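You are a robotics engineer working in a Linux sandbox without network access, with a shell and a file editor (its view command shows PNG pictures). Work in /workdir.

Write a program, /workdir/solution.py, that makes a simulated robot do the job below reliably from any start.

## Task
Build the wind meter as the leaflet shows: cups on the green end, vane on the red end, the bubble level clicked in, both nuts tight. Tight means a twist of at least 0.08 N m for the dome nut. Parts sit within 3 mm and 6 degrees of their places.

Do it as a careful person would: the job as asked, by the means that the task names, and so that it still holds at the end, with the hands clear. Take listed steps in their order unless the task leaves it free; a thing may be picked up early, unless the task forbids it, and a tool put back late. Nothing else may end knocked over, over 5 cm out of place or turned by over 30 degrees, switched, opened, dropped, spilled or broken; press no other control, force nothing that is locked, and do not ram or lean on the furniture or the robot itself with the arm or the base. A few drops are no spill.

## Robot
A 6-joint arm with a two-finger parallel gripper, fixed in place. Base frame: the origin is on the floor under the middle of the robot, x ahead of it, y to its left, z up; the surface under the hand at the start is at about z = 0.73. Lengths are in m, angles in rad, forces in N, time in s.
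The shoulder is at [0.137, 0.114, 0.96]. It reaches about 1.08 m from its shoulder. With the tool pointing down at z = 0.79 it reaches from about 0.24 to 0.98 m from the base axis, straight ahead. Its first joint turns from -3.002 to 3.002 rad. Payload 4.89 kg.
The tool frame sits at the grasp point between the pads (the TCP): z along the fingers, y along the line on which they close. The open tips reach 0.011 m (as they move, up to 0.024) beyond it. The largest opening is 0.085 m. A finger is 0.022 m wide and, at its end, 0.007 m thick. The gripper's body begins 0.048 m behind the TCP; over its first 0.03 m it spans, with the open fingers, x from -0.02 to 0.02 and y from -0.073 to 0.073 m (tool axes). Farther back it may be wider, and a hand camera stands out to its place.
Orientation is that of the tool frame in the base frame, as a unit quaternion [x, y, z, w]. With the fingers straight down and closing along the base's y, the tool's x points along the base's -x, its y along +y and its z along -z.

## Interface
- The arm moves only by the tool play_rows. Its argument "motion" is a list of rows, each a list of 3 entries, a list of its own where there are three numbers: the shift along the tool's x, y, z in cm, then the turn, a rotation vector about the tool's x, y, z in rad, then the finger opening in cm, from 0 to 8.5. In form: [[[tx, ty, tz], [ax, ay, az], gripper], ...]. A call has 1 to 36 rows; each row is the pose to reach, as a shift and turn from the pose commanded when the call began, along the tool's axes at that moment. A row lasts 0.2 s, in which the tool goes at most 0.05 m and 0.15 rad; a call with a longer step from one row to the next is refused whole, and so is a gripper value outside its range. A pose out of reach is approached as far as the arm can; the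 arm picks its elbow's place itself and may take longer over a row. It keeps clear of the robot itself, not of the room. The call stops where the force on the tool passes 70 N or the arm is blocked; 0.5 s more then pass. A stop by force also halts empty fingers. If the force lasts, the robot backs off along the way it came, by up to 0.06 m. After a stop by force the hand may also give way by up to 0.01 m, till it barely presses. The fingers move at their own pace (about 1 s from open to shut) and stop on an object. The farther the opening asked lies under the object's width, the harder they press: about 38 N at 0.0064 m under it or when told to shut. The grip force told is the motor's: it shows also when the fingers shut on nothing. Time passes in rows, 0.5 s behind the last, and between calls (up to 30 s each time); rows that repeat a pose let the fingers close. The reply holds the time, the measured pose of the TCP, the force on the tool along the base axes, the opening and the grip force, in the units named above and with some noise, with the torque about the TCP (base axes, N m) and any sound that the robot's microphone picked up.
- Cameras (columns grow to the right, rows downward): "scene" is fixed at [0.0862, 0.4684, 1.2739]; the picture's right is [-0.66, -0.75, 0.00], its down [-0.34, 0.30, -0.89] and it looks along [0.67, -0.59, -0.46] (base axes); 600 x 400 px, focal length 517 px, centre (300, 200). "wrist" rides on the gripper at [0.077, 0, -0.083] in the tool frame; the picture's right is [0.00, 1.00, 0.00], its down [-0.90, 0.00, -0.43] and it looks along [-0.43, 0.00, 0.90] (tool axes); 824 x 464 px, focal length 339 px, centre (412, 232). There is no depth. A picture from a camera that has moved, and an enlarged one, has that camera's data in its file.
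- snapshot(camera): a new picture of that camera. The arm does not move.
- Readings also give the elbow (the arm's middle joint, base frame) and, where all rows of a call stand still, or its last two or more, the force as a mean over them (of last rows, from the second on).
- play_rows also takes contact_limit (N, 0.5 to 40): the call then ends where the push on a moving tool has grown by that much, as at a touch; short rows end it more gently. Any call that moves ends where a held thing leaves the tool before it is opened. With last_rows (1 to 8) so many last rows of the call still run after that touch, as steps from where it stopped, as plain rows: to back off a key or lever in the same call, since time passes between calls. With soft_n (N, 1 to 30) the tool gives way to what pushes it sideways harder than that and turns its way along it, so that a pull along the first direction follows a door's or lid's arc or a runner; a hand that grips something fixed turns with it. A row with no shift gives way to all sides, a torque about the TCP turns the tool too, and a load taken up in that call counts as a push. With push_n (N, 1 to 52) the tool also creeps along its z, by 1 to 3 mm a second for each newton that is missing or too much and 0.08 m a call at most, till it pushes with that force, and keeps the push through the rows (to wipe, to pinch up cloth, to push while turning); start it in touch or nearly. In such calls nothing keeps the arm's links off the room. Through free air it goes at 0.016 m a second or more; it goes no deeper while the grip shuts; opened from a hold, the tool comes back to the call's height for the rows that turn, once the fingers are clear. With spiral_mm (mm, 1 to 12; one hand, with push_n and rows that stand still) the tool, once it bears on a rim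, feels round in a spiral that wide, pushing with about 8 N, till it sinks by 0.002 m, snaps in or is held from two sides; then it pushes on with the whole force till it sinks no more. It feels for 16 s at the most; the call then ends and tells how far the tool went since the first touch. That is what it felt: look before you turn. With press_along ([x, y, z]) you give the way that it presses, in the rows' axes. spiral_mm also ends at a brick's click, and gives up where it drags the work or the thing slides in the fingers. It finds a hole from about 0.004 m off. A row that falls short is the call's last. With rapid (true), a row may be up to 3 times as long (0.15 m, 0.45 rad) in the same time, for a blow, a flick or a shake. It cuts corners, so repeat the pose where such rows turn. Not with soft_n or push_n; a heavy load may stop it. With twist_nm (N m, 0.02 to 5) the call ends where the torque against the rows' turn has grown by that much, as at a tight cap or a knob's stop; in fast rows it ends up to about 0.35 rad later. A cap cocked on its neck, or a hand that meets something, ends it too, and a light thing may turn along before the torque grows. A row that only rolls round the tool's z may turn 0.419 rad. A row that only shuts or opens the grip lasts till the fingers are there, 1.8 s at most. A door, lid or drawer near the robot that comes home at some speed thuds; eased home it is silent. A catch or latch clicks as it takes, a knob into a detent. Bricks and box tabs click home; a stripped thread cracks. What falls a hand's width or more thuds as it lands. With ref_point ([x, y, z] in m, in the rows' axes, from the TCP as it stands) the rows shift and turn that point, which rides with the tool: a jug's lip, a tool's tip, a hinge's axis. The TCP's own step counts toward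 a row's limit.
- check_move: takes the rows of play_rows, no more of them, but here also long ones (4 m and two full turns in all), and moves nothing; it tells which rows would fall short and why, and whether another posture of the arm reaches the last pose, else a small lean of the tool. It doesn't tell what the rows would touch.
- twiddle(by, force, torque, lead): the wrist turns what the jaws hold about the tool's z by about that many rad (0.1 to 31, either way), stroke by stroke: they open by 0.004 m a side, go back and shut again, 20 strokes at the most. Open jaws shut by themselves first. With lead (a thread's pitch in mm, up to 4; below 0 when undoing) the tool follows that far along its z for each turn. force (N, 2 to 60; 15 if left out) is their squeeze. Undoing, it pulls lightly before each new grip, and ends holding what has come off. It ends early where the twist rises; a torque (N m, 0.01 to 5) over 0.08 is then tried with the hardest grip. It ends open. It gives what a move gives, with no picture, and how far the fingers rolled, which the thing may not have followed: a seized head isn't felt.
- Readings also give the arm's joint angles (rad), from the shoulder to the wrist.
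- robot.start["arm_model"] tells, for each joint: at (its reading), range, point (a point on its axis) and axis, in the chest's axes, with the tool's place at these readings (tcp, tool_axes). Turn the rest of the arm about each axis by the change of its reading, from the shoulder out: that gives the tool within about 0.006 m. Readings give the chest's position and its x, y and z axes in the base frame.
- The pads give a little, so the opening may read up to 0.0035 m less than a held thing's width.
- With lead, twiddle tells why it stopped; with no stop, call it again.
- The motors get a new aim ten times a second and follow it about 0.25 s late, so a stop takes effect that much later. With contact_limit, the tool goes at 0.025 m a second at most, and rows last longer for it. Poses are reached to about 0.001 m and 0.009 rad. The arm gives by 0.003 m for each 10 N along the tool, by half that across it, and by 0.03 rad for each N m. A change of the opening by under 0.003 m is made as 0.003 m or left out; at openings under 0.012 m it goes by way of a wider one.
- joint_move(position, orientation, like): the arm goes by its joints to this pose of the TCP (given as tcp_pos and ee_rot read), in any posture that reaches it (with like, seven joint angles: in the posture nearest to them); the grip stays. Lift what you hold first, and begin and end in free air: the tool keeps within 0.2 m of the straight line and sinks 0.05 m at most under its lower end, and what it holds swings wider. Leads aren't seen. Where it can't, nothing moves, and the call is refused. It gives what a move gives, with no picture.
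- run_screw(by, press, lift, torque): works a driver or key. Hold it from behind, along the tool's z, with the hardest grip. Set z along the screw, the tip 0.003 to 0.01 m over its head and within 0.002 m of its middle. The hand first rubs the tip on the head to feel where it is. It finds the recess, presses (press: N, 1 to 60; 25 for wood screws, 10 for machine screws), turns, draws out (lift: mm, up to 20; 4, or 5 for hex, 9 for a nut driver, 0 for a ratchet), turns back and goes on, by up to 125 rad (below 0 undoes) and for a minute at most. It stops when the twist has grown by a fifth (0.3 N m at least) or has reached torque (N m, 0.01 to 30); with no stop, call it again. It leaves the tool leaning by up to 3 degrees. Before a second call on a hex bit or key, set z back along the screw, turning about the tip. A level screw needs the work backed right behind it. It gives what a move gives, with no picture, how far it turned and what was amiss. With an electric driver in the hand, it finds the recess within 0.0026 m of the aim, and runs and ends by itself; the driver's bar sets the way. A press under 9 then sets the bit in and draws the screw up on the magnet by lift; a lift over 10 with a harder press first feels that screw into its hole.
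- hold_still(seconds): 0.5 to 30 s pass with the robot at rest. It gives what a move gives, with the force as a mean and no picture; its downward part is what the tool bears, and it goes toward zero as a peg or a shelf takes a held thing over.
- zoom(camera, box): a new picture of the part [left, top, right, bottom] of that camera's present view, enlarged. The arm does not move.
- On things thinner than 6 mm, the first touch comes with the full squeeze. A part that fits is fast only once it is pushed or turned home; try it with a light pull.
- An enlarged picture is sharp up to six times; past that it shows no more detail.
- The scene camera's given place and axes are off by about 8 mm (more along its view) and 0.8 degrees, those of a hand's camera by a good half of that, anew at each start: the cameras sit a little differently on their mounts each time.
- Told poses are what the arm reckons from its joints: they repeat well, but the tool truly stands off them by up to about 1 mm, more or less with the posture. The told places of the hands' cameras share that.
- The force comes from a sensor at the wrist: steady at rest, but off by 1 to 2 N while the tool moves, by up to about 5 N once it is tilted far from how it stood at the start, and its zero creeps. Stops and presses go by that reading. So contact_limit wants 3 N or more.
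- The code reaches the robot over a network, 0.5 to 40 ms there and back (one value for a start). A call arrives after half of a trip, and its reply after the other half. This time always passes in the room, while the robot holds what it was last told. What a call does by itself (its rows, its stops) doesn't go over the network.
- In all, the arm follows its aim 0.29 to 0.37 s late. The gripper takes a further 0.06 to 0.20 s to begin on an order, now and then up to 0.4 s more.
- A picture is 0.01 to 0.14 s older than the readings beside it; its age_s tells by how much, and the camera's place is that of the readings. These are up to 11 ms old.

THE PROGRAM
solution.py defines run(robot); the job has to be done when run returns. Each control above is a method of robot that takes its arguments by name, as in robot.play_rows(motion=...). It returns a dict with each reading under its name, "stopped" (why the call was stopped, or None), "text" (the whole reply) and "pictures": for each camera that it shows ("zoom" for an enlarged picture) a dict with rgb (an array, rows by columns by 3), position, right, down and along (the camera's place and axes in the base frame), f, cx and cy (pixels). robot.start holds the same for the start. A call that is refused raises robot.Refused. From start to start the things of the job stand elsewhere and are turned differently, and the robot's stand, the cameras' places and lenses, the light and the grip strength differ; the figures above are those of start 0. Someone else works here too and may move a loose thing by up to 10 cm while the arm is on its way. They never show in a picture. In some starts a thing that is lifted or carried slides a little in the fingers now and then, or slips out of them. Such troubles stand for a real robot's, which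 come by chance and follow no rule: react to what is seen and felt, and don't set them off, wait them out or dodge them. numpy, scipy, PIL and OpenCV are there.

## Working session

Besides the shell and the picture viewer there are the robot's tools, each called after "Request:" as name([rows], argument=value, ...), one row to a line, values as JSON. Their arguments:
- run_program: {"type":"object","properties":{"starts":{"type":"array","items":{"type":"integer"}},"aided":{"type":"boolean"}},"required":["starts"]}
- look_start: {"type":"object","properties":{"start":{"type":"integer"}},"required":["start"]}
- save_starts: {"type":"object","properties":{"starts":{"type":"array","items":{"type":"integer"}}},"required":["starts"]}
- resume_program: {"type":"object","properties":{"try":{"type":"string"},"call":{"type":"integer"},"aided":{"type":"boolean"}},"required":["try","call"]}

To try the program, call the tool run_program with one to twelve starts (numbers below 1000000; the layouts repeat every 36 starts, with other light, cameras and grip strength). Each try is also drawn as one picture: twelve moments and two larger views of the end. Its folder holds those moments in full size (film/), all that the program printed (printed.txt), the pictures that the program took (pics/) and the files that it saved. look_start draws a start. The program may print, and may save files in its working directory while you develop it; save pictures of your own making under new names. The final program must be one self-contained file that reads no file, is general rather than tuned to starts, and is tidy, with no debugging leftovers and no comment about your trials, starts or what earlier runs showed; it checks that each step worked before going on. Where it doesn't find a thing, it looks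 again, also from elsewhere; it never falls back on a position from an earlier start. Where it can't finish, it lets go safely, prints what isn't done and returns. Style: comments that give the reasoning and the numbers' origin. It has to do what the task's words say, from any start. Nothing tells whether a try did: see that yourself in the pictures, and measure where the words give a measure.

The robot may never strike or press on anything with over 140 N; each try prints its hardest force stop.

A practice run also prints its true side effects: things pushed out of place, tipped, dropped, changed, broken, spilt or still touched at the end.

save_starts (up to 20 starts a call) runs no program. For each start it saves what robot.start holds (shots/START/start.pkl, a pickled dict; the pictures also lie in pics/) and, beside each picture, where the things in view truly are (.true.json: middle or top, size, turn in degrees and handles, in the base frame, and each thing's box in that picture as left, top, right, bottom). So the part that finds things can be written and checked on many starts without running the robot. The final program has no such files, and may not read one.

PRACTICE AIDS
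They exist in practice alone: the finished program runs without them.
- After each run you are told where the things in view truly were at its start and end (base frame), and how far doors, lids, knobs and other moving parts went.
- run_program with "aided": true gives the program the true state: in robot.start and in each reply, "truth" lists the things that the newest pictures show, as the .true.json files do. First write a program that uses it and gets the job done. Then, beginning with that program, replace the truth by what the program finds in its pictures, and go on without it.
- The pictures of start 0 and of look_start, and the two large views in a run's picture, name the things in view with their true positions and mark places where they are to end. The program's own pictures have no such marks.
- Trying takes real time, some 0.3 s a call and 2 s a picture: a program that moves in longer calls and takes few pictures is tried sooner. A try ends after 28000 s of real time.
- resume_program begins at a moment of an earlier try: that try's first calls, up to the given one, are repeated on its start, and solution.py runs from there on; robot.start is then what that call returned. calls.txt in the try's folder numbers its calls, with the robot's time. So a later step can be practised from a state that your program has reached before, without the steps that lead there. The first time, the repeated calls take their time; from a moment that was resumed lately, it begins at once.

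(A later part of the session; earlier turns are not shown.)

```bash
cd /workdir/dev; ls -la | head -80; wc -l p*.py; cat final.sh; cat mk.sh
```

```text
total 516
drwxr-xr-x  4 agent agent  4096 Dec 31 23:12 .
drwxr-xr-x 13 agent agent  4096 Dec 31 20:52 ..
drwxr-xr-x  2 agent agent  4096 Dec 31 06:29 bak22
drwxr-xr-x  2 agent agent  4096 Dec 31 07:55 bak23
-rw-r--r--  1 agent agent  4482 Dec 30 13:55 base.py
-rw-r--r--  1 agent agent  1223 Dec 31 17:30 chk.py
-rw-r--r--  1 agent agent  4846 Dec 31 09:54 d_dev.py
-rw-r--r--  1 agent agent  1797 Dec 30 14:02 e1.py
-rw-r--r--  1 agent agent  1307 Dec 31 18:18 e10.py
-rw-r--r--  1 agent agent   936 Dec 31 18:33 e10lib.py
-rw-r--r--  1 agent agent   657 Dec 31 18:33 e11.py
-rw-r--r--  1 agent agent   676 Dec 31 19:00 e12.py
-rw-r--r--  1 agent agent  5584 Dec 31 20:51 e13.py
-rw-r--r--  1 agent agent  1051 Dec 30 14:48 e2.py
-rw-r--r--  1 agent agent  1753 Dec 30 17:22 e3.py
-rw-r--r--  1 agent agent  1138 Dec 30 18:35 e4.py
-rw-r--r--  1 agent agent  1535 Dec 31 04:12 e5.py
-rw-r--r--  1 agent agent  1371 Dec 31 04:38 e6.py
-rw-r--r--  1 agent agent   882 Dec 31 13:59 e7.py
-rw-r--r--  1 agent agent  1779 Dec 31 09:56 e8.py
-rw-r--r--  1 agent agent  2407 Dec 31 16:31 e9.py
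-rw-r--r--  1 agent agent   328 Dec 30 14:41 ed.py
-rwxr-xr-x  1 agent agent   209 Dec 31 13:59 final.sh
-rwxr-xr-x  1 agent agent   327 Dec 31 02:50 lg.sh
-rwxr-xr-x  1 agent agent   166 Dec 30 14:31 mk.sh
-rw-r--r--  1 agent agent   777 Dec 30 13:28 mont.py
-rw-r--r--  1 agent agent 11899 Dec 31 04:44 old_p7.txt
-rw-r--r--  1 agent agent 18806 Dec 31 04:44 old_p8.txt
-rw-r--r--  1 agent agent 10201 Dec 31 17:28 p1_geo.py
-rw-r--r--  1 agent agent  7194 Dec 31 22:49 p2_kit.py
-rw-r--r--  1 agent agent 11044 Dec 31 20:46 p3_see.py
-rw-r--r--  1 agent agent 12131 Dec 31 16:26 p4_arm.py
-rw-r--r--  1 agent agent 18886 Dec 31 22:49 p5_find.py
-rw-r--r--  1 agent agent 16809 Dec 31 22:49 p6_bench.py
-rw-r--r--  1 agent agent 28019 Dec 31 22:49 p7_hand.py
-rw-r--r--  1 agent agent 41669 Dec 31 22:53 p8_job.py
-rw-r--r--  1 agent agent   485 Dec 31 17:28 p9_run.py
-rw-r--r--  1 agent agent   723 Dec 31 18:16 pl.py
-rw-r--r--  1 agent agent   839 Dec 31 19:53 rp.py
-rwxr-xr-x  1 agent agent   419 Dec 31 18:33 sm.sh
-rw-r--r--  1 agent agent   372 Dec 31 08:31 st.py
-rw-r--r--  1 agent agent   370 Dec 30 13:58 t1.py
-rw-r--r--  1 agent agent   861 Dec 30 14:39 t10.py
-rw-r--r--  1 agent agent   569 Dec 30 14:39 t11.py
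-rw-r--r--  1 agent agent  1141 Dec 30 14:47 t12.py
-rw-r--r--  1 agent agent   540 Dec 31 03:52 t13.py
-rw-r--r--  1 agent agent   579 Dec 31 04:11 t14.py
-rw-r--r--  1 agent agent  4380 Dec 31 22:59 t15.py
-rw-r--r--  1 agent agent  1259 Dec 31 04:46 t16.py
-rw-r--r--  1 agent agent  1095 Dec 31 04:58 t17.py
-rw-r--r--  1 agent agent  1030 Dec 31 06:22 t18.py
-rw-r--r--  1 agent agent   865 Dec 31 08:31 t19.py
-rw-r--r--  1 agent agent  1254 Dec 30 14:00 t2.py
-rw-r--r--  1 agent agent  1154 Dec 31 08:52 t20.py
-rw-r--r--  1 agent agent  1169 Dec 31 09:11 t21.py
-rw-r--r--  1 agent agent  1170 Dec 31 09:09 t22.py
-rw-r--r--  1 agent agent  1625 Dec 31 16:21 t23.py
-rw-r--r--  1 agent agent   442 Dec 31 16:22 t24.py
-rw-r--r--  1 agent agent  3307 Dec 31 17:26 t25.py
-rw-r--r--  1 agent agent   660 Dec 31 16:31 t26.py
-rw-r--r--  1 agent agent   991 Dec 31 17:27 t27.py
-rw-r--r--  1 agent agent   975 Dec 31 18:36 t28.py
-rw-r--r--  1 agent agent  1386 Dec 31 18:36 t29.py
-rw-r--r--  1 agent agent  2122 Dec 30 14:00 t3.py
-rw-r--r--  1 agent agent   659 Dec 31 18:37 t30.py
-rw-r--r--  1 agent agent   700 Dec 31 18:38 t30b.py
-rw-r--r--  1 agent agent   839 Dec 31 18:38 t31.py
-rw-r--r--  1 agent agent   529 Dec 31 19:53 t32.py
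-rw-r--r--  1 agent agent   422 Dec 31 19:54 t33.py
-rw-r--r--  1 agent agent   468 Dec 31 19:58 t34.py
-rw-r--r--  1 agent agent   793 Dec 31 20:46 t35.py
-rw-r--r--  1 agent agent   906 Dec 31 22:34 t36.py
-rw-r--r--  1 agent agent   822 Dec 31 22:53 t37.py
-rw-r--r--  1 agent agent   505 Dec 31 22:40 t38.py
-rw-r--r--  1 agent agent   807 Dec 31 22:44 t39.py
-rw-r--r--  1 agent agent   837 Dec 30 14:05 t4.py
-rw-r--r--  1 agent agent   949 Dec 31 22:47 t40.py
-rw-r--r--  1 agent agent  1338 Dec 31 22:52 t41.py
-rw-r--r--  1 agent agent   489 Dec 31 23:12 t42.py
   245 p1_geo.py
   127 p2_kit.py
   202 p3_see.py
   225 p4_arm.py
   352 p5_find.py
   303 p6_bench.py
   478 p7_hand.py
   765 p8_job.py
    16 p9_run.py
    10 pl.py
  2723 total
#!/bin/bash
# final build: all parts without the development lines
cd /workdir/dev; cat p[1-9]*.py | grep -v '#DEV' > ${1:-../solution.py}; python -m py_compile ${1:-../solution.py} && wc ${1:-../solution.py}
#!/bin/bash
cd /workdir/dev; cat p[0-9]*.py d_dev.py "$@" > ../solution.py; python -m pyflakes ../solution.py 2>/dev/null | head; python -m py_compile ../solution.py
```

```bash
cd /workdir/dev; cat p7_hand.py
```

```text
# ----------------------------------------------------------------------------------------
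# Handling: taking parts, checking them in the hand, pushing them home, putting them down
# ----------------------------------------------------------------------------------------

# How a round part is held, in mm: its width there, and how far the tips stay over its underside.
HOLDS = {LEVEL: (20, 5.5), SPEED_SENSOR: (27, 1.8), DIRECTION_SENSOR: (27, 1.8), TALL_HOUSING: (27, 25),
         SHORT_HOUSING: (38, 3), BEARING: (18.8, 0), CUP_HUB: (42, 3), VANE_HUB: (42, 3), NUT: (24, 2.5)}
PLAY = 10 * MM      # the fingers open this much wider than a part
SQUEEZE = 7 * MM    # and shut this much narrower, which gives their full force
YAWS = np.arange(-180, 180, 15) * DEG
LEANS = np.array([0, 10, -10, 20, -20, 30, -30, 40, -40]) * DEG
# Where to try next when a part catches. Bores and sockets take a miss of about 0.7 mm.
ASIDE = [radius * MM * level_way((first + angle) * DEG)
         for radius, first in ((0.8, 0), (1.4, 45), (2.0, 0)) for angle in (0, 180, 90, 270)]
SPINE = np.r_[np.arange(40)[:, None] * X, np.arange(1, 10)[:, None] * -Z] * MM    # the middle of stem and peg


class Misfit(Trouble):
    """The held part does not go in; nothing else is in doubt."""


class Grip:
    """The hand's pose in a part's frame, the part's width there, and how unwelcome the grip is.

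    Pads that come at a stem askew roll it square as they shut.
    """

    def __init__(self, hand, width, cost, askew=0.0):
        self.hand, self.width, self.cost, self.askew = hand, width, cost, askew

    def on(self, part):
        return part.place @ turn(self.askew * X) @ self.hand


def pads_on(height, yaw, lean, width, low_corner=12 * MM):
    """The hand with the lowest point of its tips at a height. Leaning, it holds near that corner."""
    along = low_corner * np.sin(np.clip(lean, -30 * DEG, 30 * DEG))
    height += (PAD_HALF - abs(along)) * abs(np.sin(lean))
    return shift(height * Z) @ pointing_down(yaw, lean) @ shift([-along, 0, -tip_reach(width)])


def round_grips(shape, leans=LEANS):
    width, tips = np.array(HOLDS[shape]) * MM
    return [Grip(pads_on(tips, yaw, lean, width), width, 6 * abs(lean)) for lean in leans for yaw in YAWS]


# A hub held by its boss, with the tips just over its face, cannot slip under a push.
BOSS_GRIPS = [Grip(pads_on(HUB_FACE + 0.6 * MM, yaw, 0, BOSS_WIDTH), BOSS_WIDTH, 0) for yaw in YAWS]


def stem_grips(shape):
    """Grips with the pads flat on the stem. At yaw 0 the camera is on the peg's side and sees it.

    A part that stands in its rack or hub is held just outside the peg's head, with the tips
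    level with the stem's underside. One that lies is held from the side, outside the hub's rim.
    """
    width, middle = 2 * STEM_HALF, (13 if shape is POINTER else 16) * MM
    grips = [Grip(shift(middle * X) @ pads_on(-2.3 * MM, yaw, 0, width), width, yaw) for yaw in (0, np.pi)]
    if shape is POINTER:
        # Its stem is too short for other grips, but its nose takes the pads from any side.
        return grips + [Grip(shift(BULK[POINTER]) @ turn(side * X) @ pads_on(-4 * MM, yaw, lean, NOSE_WIDTH, 0), NOSE_WIDTH,
                             3 + yaw + abs(side) + 4 * abs(lean))
                        for side in YAWS[5:-4] for lean in LEANS[:5] for yaw in (0, np.pi)]
    grips += [Grip(shift((middle + 6 * MM) * X) @ pads_on(-2.8 * MM, yaw, lean, width, 0), width, 4 + yaw + 6 * abs(lean))
              for lean in 1.2 * LEANS[1:5] for yaw in (0, np.pi)]
    return grips + [Grip(shift((middle + 6 * MM) * X) @ turn(side * X) @ pads_on(-depth, yaw, lean, width, 0), width,
                         2 + yaw + 3 * abs(lean) + (5 * MM - depth) / MM)
                    for side in (-90 * DEG, 90 * DEG) for lean in 1.2 * LEANS[:7]
                    for depth in (5 * MM, 3 * MM) for yaw in (0, np.pi)]


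def tipping_grips(shape):
    """Grips that lean halfway to a round part's side, from either end, or come from that side.

    They serve to set it up again, by a quarter turn at a time.
    """
    width, tips = np.array(HOLDS[shape]) * MM
    band = shape.skin[np.abs(length(shape.skin[:, :2]) - width / 2) < 0.1 * MM, 2]
    middle = shift((band.min() + band.max()) / 2 * Z)
    hands = [pads_on(max(tips - 4 * MM, 1 * MM), yaw, lean * DEG, width, corner * MM)
             for yaw in YAWS[::2] for lean in (40, 50, -40, -50) for corner in (12, 3)]
    hands += [middle @ turn(np.pi * Y) @ inverse(middle) @ hand for hand in hands]
    hands += [middle @ turn(side * Y) @ pads_on(-4 * MM, yaw, 0, width) for side in (-90 * DEG, 90 * DEG) for yaw in (0, np.pi)]
    return [Grip(hand, width, 5) for hand in hands]


def rough_grips(shape):
    """All grips that hold a part well enough to move it, if not to fit it."""
    if shape not in PEGGED:
        return round_grips(shape) + tipping_grips(shape)
    width, grips = 2 * STEM_HALF, []
    for middle, side, lean, depth, yaw in itertools.product((11, 16, 21, 26), YAWS[::6], 1.4 * LEANS, (6, 3), (0, np.pi)):
        hand = shift(middle * MM * X) @ turn(side * X) @ pads_on(-depth * MM, yaw, lean, width, 0)
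        if hand_gap(hand, width + 2 * MM, shape.skin) > 0.5 * MM:
            grips += [Grip(hand, width, 4 * abs(roll) + 2 * abs(lean) + (6 - depth) / 2, roll) for roll in 1.75 * LEANS[:5]]
    # Closing along the stem, the pads meet the peg squarely however the part has rolled.
    for side, aside, depth, yaw in itertools.product(YAWS, (-7, 0, 7), (3, 1), (-90 * DEG, 90 * DEG)):
        hand = shift(SPINE[-1]) @ turn(side * X) @ shift(aside * MM * Y) @ pads_on(-depth * MM, yaw, 0, PEG_WIDTH)
        if hand_gap(hand, PEG_WIDTH + 3 * MM, shape.skin) > 1.2 * MM:
            grips.append(Grip(hand, PEG_WIDTH, 3 - depth / 2))
    return grips + (bowl_grips() if shape is CUP else stem_grips(shape))


def bowl_grips():
    """Grips across a cup's rim. Friction of 0.3 would hold a rim that lies up to 33 degrees askew."""
    width, grips = 2 * BOWL_RADIUS, []
    for around, askew, lean, yaw in itertools.product((45, 65, 90, 115, 135), (0, 15, -15), YAWS, (0, np.pi)):
        across = shift(BOWL) @ turn((90 - around) * DEG * Y) @ turn((90 - askew) * DEG * X)
        hand = across @ turn(lean * Y) @ pads_on(-6 * MM, yaw, 0, width)
        if hand_gap(hand, width + 3 * MM, CUP.skin) > 1 * MM:
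            grips.append(Grip(hand, width, 2 + abs(askew) / 15))
    return grips


def pinched(place):
    """The point of stem, peg or bowl that lies between the tips, given the part's place in the tool frame."""
    spine = apply(place, np.r_[SPINE, [BOWL]])
    return spine[length(spine - (tip_reach(PEG_WIDTH) - 4 * MM) * Z).argmin()]


def squared(place, width):
    """A part's place in the tool frame once the pads have shut on it: centred, and a stem or peg flat between them."""
    face, pivot = place[:3, np.abs(place[1, :3]).argmax()], pinched(place)
    normal = np.cross(face * np.sign(face[1]), Y) * (width <= PEG_WIDTH)
    return shift(pivot * (1, 0, 1)) @ turn(unit(normal) * np.arcsin(length(normal))) @ shift(-pivot) @ place


def alike(hand, other):
    """Whether two hands have their fingers in much the same places."""
    between = inverse(hand) @ other
    return length(between[:3, 3]) < 6 * MM and min(abs(between[1, 1]), between[2, 2]) > np.cos(13 * DEG)


def way_out(hand):
    """The most nearly upward way that runs along the pads."""
    return unit(Z - hand[2, 1] * hand[:3, 1])


class Hands(Bench):
    def __init__(self, robot):
        super().__init__(robot)
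        self.down = Z   # which way was down, in the tool frame, when the held part was taken
        self.fit_to_use = False     # whether it may be fitted as it is held
        self.astray = {}    # for each shape, the spots where such a part got lost
        self.refuted = []   # parts that a close look did not find where they seemed to be
        self.searched = []  # spots where a lost part was sought in vain
        self.fumbles = []   # hands at which a part could not be taken

    def note_lost(self, part):
        self.astray.setdefault(part.shape, []).append(part.middle[:2])

    def holders(self, part):
        """The stand or rack that a part is in. The fingers come close to it, and go by feel there."""
        return [thing for thing in self.things if part.place[2, 2] > 0.9 and (
            thing.shape is BEARING_STAND and length((thing.middle - part.middle)[:2]) < 8 * MM
            or thing.shape in (CUP_RACK, VANE_RACK) and part.shape in PEGGED
            and (np.abs(apply(inverse(thing.place), part.place[:3, 3])[:2]) < (8 * MM, thing.shape.high[1])).all())]

    def merit(self, space, hand, width, travel, floor):
        """The room, in mm up to 5, for the open hand on its way in, less a little for an awkward wrist."""
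        flipped = is_sideways(hand)
        joints = self.arm.solve(hand, flipped)
        # The last 1.5 mm are gone by feel, so a touch there does no harm.
        room = -1 if joints is None else min(
            space.gap(shift(height * (Z if flipped else way_out(hand))) @ hand, width + PLAY, flipped, floor)
            for height in (1.5 * MM, travel / 2, travel + 15 * MM))
        if room < 0.5 * MM:
            return -np.inf
        return min(room / MM, 5) - 0.5 * abs(joints[5]) - 3 * flipped * abs(np.cos(joints[4]))

    def choose_grip(self, part, grips, seats, travel, spared=()):
        """The grip and the number of the seat that leave most room at both ends of the carry, or None.

        seats holds pairs of a place for the part and how unwelcome that is. The spared things
        do not count there.
        """
        here, there = self.space(part, *self.holders(part), loaded=False), self.space(part, *spared, loaded=False)
        holder = np.concatenate([thing.points for thing in self.holders(part)] + [np.zeros((0, 3))])
        floor = part.points[:, 2].min() if part.shape in PEGGED or part.place[2, 2] < 0.99 else 0
        known, best = {}, (-np.inf, None)

        def at_seat(hand, width):
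            key = tuple(np.round(hand[:3].ravel(), 4) + 0.0)
            if key not in known:
                known[key] = self.merit(there, hand, width, travel, MAT_TOP - 2 * MM)
            return known[key]

        for grip in sorted(grips, key=lambda g: g.cost):
            if 10 - grip.cost < best[0] + 0.5:
                break
            hand = grip.on(part)
            fumbles = sum(alike(hand, other) for other in self.fumbles)
            if hand[2, 2] > -0.6 or fumbles > 1:
                continue
            total = self.merit(here, hand, grip.width, 30 * MM, floor) - grip.cost - 3 * fumbles
            if (total == -np.inf or total + 5 < best[0] or hand_gap(hand, grip.width + 7 * MM, part.points) < 0.5 * MM
                    or hand_gap(raised(hand, 0.5 * MM), grip.width + PLAY, holder) == 0):
                continue
            for number, (seat, cost) in enumerate(seats):
                if total + 5 - cost > best[0] + 0.5:
                    merit = total + at_seat(seat @ grip.hand, grip.width) - cost
                    best = max(best, (merit, (grip, number)), key=lambda choice: choice[0])
        if best[1]: print("   grip", round(best[0], 1), show(best[1][0].hand), best[1][1])    #DEV
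        return best[1]

    def choose_seat(self, seats, travel, costs=0):
        """The number of the seat that leaves most room to the hand, as it holds the part."""
        space = self.space(loaded=False)
        merits = [self.merit(space, self.hand_for(seat), self.arm.width, travel, MAT_TOP - 2 * MM) for seat in seats]
        if max(merits, default=-np.inf) == -np.inf:
            raise Trouble(f"there is no room to put the {self.held.shape.name} in its place")
        return int(np.argmax(np.subtract(merits, costs)))

    def inspect(self, part, tilts=None):
        """Fix a part's place by two close looks from different sides."""
        shape, place, views = part.shape, part.place, []
        near = shift(part.middle + 70 * MM * Z) @ pointing_down(self.arm.bearing(part.middle))
        if shape in PEGGED:
            for slant in (0, 40 * DEG):
                points = np.r_[part.points + 8 * MM, part.points - 8 * MM]
                views.append(self.look_at([part], points, near, slant, views, 0.5 * slant * place[:3, 0], 0.16))
            # Only a socket holds such a part upright, and that holds it true.
            if tilts or self.holders(part):
                place = shift(place[:3, 3]) @ turn(heading(place[:3, 0]) * Z)
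                place, met = search(views, shape, place, slack(4, tilts or [0.3, 1, 4]))
            else:
                place, met = best_of(search(views, shape, place @ turn(roll * X), slack(4, [12, 5, 4]))
                                     for roll in np.array([0, -25, 25]) * DEG)
            if shape is CUP and met < 0.62 and not tilts:
                # It is black, and from afar one attitude looks much like another.
                spot = shift([*apply(part.place, BOWL)[:2], MAT_TOP]) @ turn(heading(part.place[:3, 0]) * Z)
                place, met = best_of([(place, met), locate_anyhow(views, CUP, [spot], 18 * DEG)])
        else:
            turns = 10 * DEG if shape in HUBS else 0.0
            for slant in (0, 30 * DEG):
                views.append(self.look_at([part], apply(place, shape.skin), near, slant, views))
                place, met = locate(views[-1:], shape, place, 5 * MM, turns)
                if met < 0.3:
                    break
            place, met = fit(views, shape, place, slack([3, 3, 2], [0.01, 0.01, 3 if turns else 0.01]))
        print("   seen", shape.name, round(met, 2), show(place), "moved", show(inverse(part.place) @ place)); tile("seen", views, shape, place)    #DEV
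        if met < 0.4:
            self.refuted.append(Thing(shape, part.place))
            self.note_lost(part)
            raise Trouble(f"the {shape.name} is not where it was")
        part.place = place

    def hunt(self, shape):
        """Seek a part where its colours are new, first within 10 cm of where it got lost. Lists what it finds."""
        known = [thing for thing in self.things if thing.score > SURE]
        plan = self.plan_of([self.wide_look(view.hand) for view in self.first_views],
                            [thing for thing in known if thing.shape in PARTS], self.first_views)
        disc = ring(0, np.clip(round(shape.size / MM / 5), 8, 25))
        marks = [(1, colour, 8, disc) for colour in sorted({colour for weight, colour, _, _ in MARKS[shape] if weight > 0})]
        radius = length(shape.skin - BULK.get(shape, shape.middle)).max()
        spots = []
        for score, spot in plan.search(marks, 12, apart=radius + 10 * MM):
            away = min((length(spot[:2, 3] - lost) for lost in self.astray.get(shape, ())), default=0)
            tries = sum(kind is shape and length((other - spot)[:3, 3]) < 15 * MM for kind, other in self.searched)
            if score > 0.04:
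                spots.append((score * (0.2 + np.exp(-(away / 0.1) ** 2)) * 0.3 ** tries, tries, spot))
        print("   spots", [(round(float(score), 2), show(spot)[:2].round().tolist()) for score, _, spot in sorted(spots, key=lambda entry: -entry[0])[:6]])    #DEV
        for _, tries, spot in sorted(spots, key=lambda entry: -entry[0])[:3]:
            part, met = self.search_spot(shape, spot, radius)
            # A spot that keeps standing out gets the benefit of the doubt.
            if met > (0.47 if tries else 0.6) and not any(part.clashes(other) for other in known):
                self.things = [t for t in self.things if t.shape is not shape or t.score > SURE] + [part]
                return [part]
            self.searched.append((shape, spot))
        return []

    def search_spot(self, shape, spot, radius):
        """A part fitted at a spot, and how well. It may have landed on a rack or on the cross arm, up to 50 mm high."""
        part, views, around = Thing(shape, spot @ settled(shape, SAME)), [], self.space().points
        top = min(around[length((around - spot[:3, 3])[:, :2]) < 20 * MM, 2].max(initial=MAT_TOP) - MAT_TOP, BEAM_TOP)
        points = apply(spot, joined(along_circle(radius + 8 * MM, 12 * MM + ground, 10 * MM) for ground in (0, top))[0])
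        near = shift(spot[:3, 3] + 80 * MM * Z) @ pointing_down(self.arm.bearing(spot[:3, 3]))
        try:
            for slant in (0, 35 * DEG):
                views.append(self.look_at([part], points, near, slant, views))
        except Trouble:
            return part, 0.0    # what cannot be looked at cannot be taken either
        grounds = np.arange(0, top + 6 * MM, (23 if shape in PEGGED else 12) * MM)
        part.place, met = locate_anyhow(views, shape, [raised(spot, ground) for ground in grounds], np.pi)
        print("   hunt", shape.name, show(spot)[:2], round(top / MM), round(met, 2), show(part.place)); tile("hunt %.2f" % met, views, shape, part.place)    #DEV
        return part, met

    def take(self, part, grip):
        self.arm.move(self.grasp(part, grip), step=10 * MM)

    def grasp(self, part, grip):
        """Shut the fingers on a part. Gives the pose that they came from."""
        arm, hand, shape = self.arm, grip.on(part), part.shape
        above = shift(30 * MM * way_out(hand)) @ hand
        self.go(above, grip.width + PLAY)
        arm.move(blend(hand, above, 0.5), step=15 * MM)
        if arm.feel(hand[:3, 3] - arm.aim[:3, 3], step=2.5 * MM):
            if arm.place[2, 3] > hand[2, 3] + 2.5 * MM:
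                arm.move(above)
                self.fumbles.append(hand)
                raise Trouble(f"the fingers met something at the {shape.name}")
            arm.move(raised(arm.place, 1 * MM))
        arm.grip(grip.width - SQUEEZE)
        print("   took", round(arm.width * 1e3, 1), arm.force, show(inverse(hand) @ arm.place))    #DEV
        if not grip.width - 3.5 * MM < arm.width < grip.width + (1.2 if shape in PEGGED and not grip.askew else 2.5) * MM:
            arm.grip(grip.width + PLAY)
            arm.move(above)
            self.fumbles.append(hand)
            raise Trouble(f"the fingers missed the {shape.name}")
        view = self.look_in_hand(shape, part.place)
        if shape in PEGGED:
            part.place = squared(inverse(view.hand) @ part.place, grip.width)
        else:
            # The part still stands on its ground, so its height is sure and one look tells the rest.
            place = locate([view], shape, part.place, 2.5 * MM, 2 * DEG * (shape in HUBS))[0]
            print("   gripped", show(inverse(part.place) @ place)); tile("gripped", [view], shape, place)    #DEV
            part.place = inverse(view.hand) @ place
        self.things.remove(part)
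        self.fit_to_use = True
        self.held, self.down, arm.loaded = part, -arm.place[2, :3], True
        dump_held(self, view, "standing")    #DEV
        return above

    def look_in_hand(self, shape, place):
        """A picture of a part between the fingers, or of its peg alone where that faces the camera."""
        peg_shows = shape in PEGGED and place[:3, 0] @ self.arm.place[:3, 0] < 0
        return self.look(apply(place, shape.skin[shape.skin[:, 0] < 5 * MM] if peg_shows else shape.skin))

    def check_held(self):
        """See whether the part has moved between the fingers.

        One picture tells little along its line of sight. So the part is taken to have turned
        between the pads and slid either down or along them, and that only where it fits clearly better.
        """
        arm, part = self.arm, self.held
        if not arm.holding:
            raise Trouble(f"the {part.shape.name} is not in the hand")
        view = self.look_in_hand(part.shape, arm.place @ part.place)
        dump_held(self, view, "carried")    #DEV
        pivot = pinched(part.place) if part.shape in PEGGED else part.middle
        frame = shift(pivot) @ turn(np.cross(Z, self.down))
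        shape, frame = assembled("held", [(part.shape, inverse(frame) @ part.place)]), view.hand @ frame
        stayed, met = fit([view], shape, frame, slack([0.03, 0.3, 0.3], [0.02, 0.2, 0.02]))
        slides = []
        for way in (Z, X):
            places = spread(stayed, (shift, way, 6 * MM, 0.4 * MM), (turn, Y, 16 * DEG, 2 * DEG))
            moved = places[rate_places([view], shape, places, 0.4 * MM).argmax()]
            slides.append(fit([view], shape, moved, slack(0.07 + way, [0.02, 1.5, 0.02]), 0.8 * MM))
        moved, better = max(slides, key=lambda slide: slide[1] - 0.02 * length((slide[0] - stayed)[:3, 3]) / MM)
        print("   in hand", round(met, 2), show(inverse(frame) @ stayed), round(better, 2), show(inverse(frame) @ moved), round(arm.width * 1e3, 1))    #DEV
        tile("held %.2f" % met, [view], shape, stayed)    #DEV
        if better > met + 0.2: print("   SLID"); tile("slid %.2f" % better, [view], shape, moved)    #DEV
        part.place = inverse(view.hand) @ (moved if better > met + 0.2 else stayed) @ inverse(frame) @ view.hand @ part.place
        if max(met, better) < 0.3 and self.fit_to_use:
            self.fit_to_use = False
            raise Misfit(f"the {part.shape.name} has shifted in the hand")

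    def hand_for(self, place):
        return place @ inverse(self.held.place)

    def let_go(self, height):
        """Open the fingers and draw them away from the part, to a height over it. Gives the part."""
        arm, part = self.arm, self.held
        part.place = arm.place @ part.place
        self.things.append(part)
        self.held, arm.loaded = None, False
        arm.grip(max(arm.opening, min(arm.width + PLAY, OPEN)))
        if is_sideways(arm.aim):
            arm.move(arm.aim @ shift(-25 * MM * Z), step=10 * MM)
        self.rise(height)
        return part

    def rise(self, height, rest=0):
        """Go up. The robot halts once on the way if it takes the parting for a lost hold."""
        goal = raised(self.arm.aim, height)
        if self.arm.move(goal, step=20 * MM, rest=rest):
            self.arm.move(goal, step=20 * MM, rest=rest)

    def spare_places(self, part):
        """Ways for a part to rest at a free spot of the mat, each with how unwelcome it is.

        A round one stands upright or else lies with its top toward the robot, which can then set it up.
        """
        shape, others = part.shape, cKDTree(self.space(part).points[:, :2])
        if shape in PEGGED:
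            rolls = {CUP: (90, 65, 115, 140, 40, -90), TAIL: (90, -90), POINTER: (75, -75, 105, -105)}[shape]
            rests = [(yaw, lying(shape, roll * DEG), 2 * rank) for rank, roll in enumerate(rolls) for yaw in YAWS[::3]]
        else:
            rests = [(yaw, SAME, 0) for yaw in YAWS[::3]]
            rests += [(yaw, settled(shape, turn(-90 * DEG * Y) @ turn(spin * Z)), 10) for yaw in YAWS[9:16:3] for spin in YAWS[::6]]
        if part is self.held:   # as a last resort, just as it hangs
            rests.append((0, settled(shape, turn(-self.arm.bearing(self.arm.place[:3, 3]) * Z) @ self.arm.place @ part.place), 50))
        places = [(shift(spot) @ turn((self.arm.bearing(spot) + yaw) * Z) @ attitude, cost)
                  for spot in self.free_spots(part) for yaw, attitude, cost in rests]
        outlines = [apply(place, shape.skin[::5]) for place, _ in places]
        return [entry for entry, points in zip(places, outlines) if others.query(points[:, :2])[0].min() > 6 * MM
                and (np.abs(apply(inverse(self.mat), points)[:, :2]) < MAT_HALF - 15 * MM).all()]

    def set_down(self, place):
        self.go(self.hand_for(raised(place, 25 * MM)))
        self.check_held()
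        self.arm.move(self.hand_for(raised(place, 12 * MM)))
        self.arm.feel(-20 * MM * Z, step=1.5 * MM)
        self.let_go(45 * MM)

    def lay_nearer(self, part):
        """Take a part in whatever way there is, and lay it where any grip is open."""
        places = self.spare_places(part)
        grips = [grip for grip in rough_grips(part.shape) if not (grip.askew and self.holders(part))]
        choice = self.choose_grip(part, grips, places, 10 * MM)
        if choice is not None:
            print("   lay nearer", part.shape.name, show(part.place), show(places[choice[1]][0]), show(choice[0].on(part)))    #DEV
            self.take(part, choice[0])
            self.fit_to_use = False
            self.set_down(places[choice[1]][0])
        return choice is not None

    def drag_clear(self, part):
        """Where the fingers find no room round a part, put their tips on it and draw it into the open."""
        arm, space = self.arm, self.space(part)
        spot = apply(part.place, BOWL if part.shape is CUP else part.shape.middle)
        spot[2] = part.points[length((part.points - spot)[:, :2]) < 20 * MM, 2].max()
        options = []
        for way, yaw, lean in itertools.product(map(level_way, YAWS[::2]), YAWS[::2], LEANS[:7]):
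            hands = [shift(spot + step * way) @ pads_on(0, yaw, lean, 0, 0) for step in (0, 20 * MM, 40 * MM)]
            if arm.solve(raised(hands[0], 30 * MM)) is not None and min(space.gap(hand, 0) for hand in hands) > 2 * MM:
                room = sum(space.tree.query(part.points[::4] + step * way + 3 * MM * Z)[0].clip(0, 20 * MM).mean()
                           for step in (10 * MM, 25 * MM, 40 * MM))
                options.append((room - 0.01 * abs(lean) + 0.002 * way @ unit(arm.base - spot), hands))
        if not options:
            raise Trouble(f"there is no room to take the {part.shape.name}")
        first, _, last = max(options, key=lambda option: option[0])[1]
        print("   drag", show(first), show(last))    #DEV
        self.go(raised(first, 30 * MM), 0)
        arm.move(raised(first, 6 * MM))
        arm.feel((part.points[:, 2].min() + 2 * MM - spot[2] - 6 * MM) * Z, step=1.5 * MM)
        print("   drag touch", show(inverse(first) @ arm.place), arm.force)    #DEV
        arm.move(raised(arm.aim, -1.5 * MM))
        arm.feel(last[:3, 3] - first[:3, 3], 12, 4 * MM)
        self.rise(40 * MM)

    def lower(self, seat, stages, near, entered, along):
        """Lower the held part by feel until it rests near its seat.

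        stages holds heights over the seat, each with the length of the rows that lead to it.
        Where the part catches it is lifted and tried just beside. Under the height entered it
        would only drag its shaft or hub along, so there it is rubbed in first.
        """
        arm, hand, rubs = self.arm, self.hand_for(seat), 0
        for aside in ASIDE:
            for level, step in stages:
                way = hand[2, 3] + level - arm.aim[2, 3]
                if way < -step and arm.feel(way * Z, step=step):
                    break
            height = arm.place[2, 3] - hand[2, 3]
            print("   lowered", show(inverse(seat) @ arm.place @ self.held.place), arm.force)    #DEV
            if height < -2.5 * MM or not arm.holding:
                break
            if height < near:
                return
            rubs += height < entered
            if not (height < entered and rubs < 5 and self.rub(along)):
                arm.move(shift(aside) @ raised(hand, height + 2 * MM), rest=1)
        self.rise(max(stages[0][0] - height, 0) + 20 * MM)
        raise Misfit(f"the {self.held.shape.name} does not go into its place")

    def rub(self, along, press=2 * MM):
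        """Press on with about 4 N and rub through the middle, in ever new directions. True once the hand gives."""
        arm = self.arm
        start, height = arm.aim, arm.place[2, 3]
        pressed = raised(start, -press)
        for way in (level_way(along + angle * DEG) for angle in (0, 90, 45, 135, 0, 90)):
            arm.move(pressed, shift(1.5 * MM * way) @ pressed, shift(-1.5 * MM * way) @ pressed, pressed, step=1 * MM, rest=1)
            print("      rub %.1f" % ((arm.place[2, 3] - height) / MM), arm.force)    #DEV
            if (height - arm.place[2, 3]) / press > 0.65:
                return True
        arm.move(start)
        return False
```

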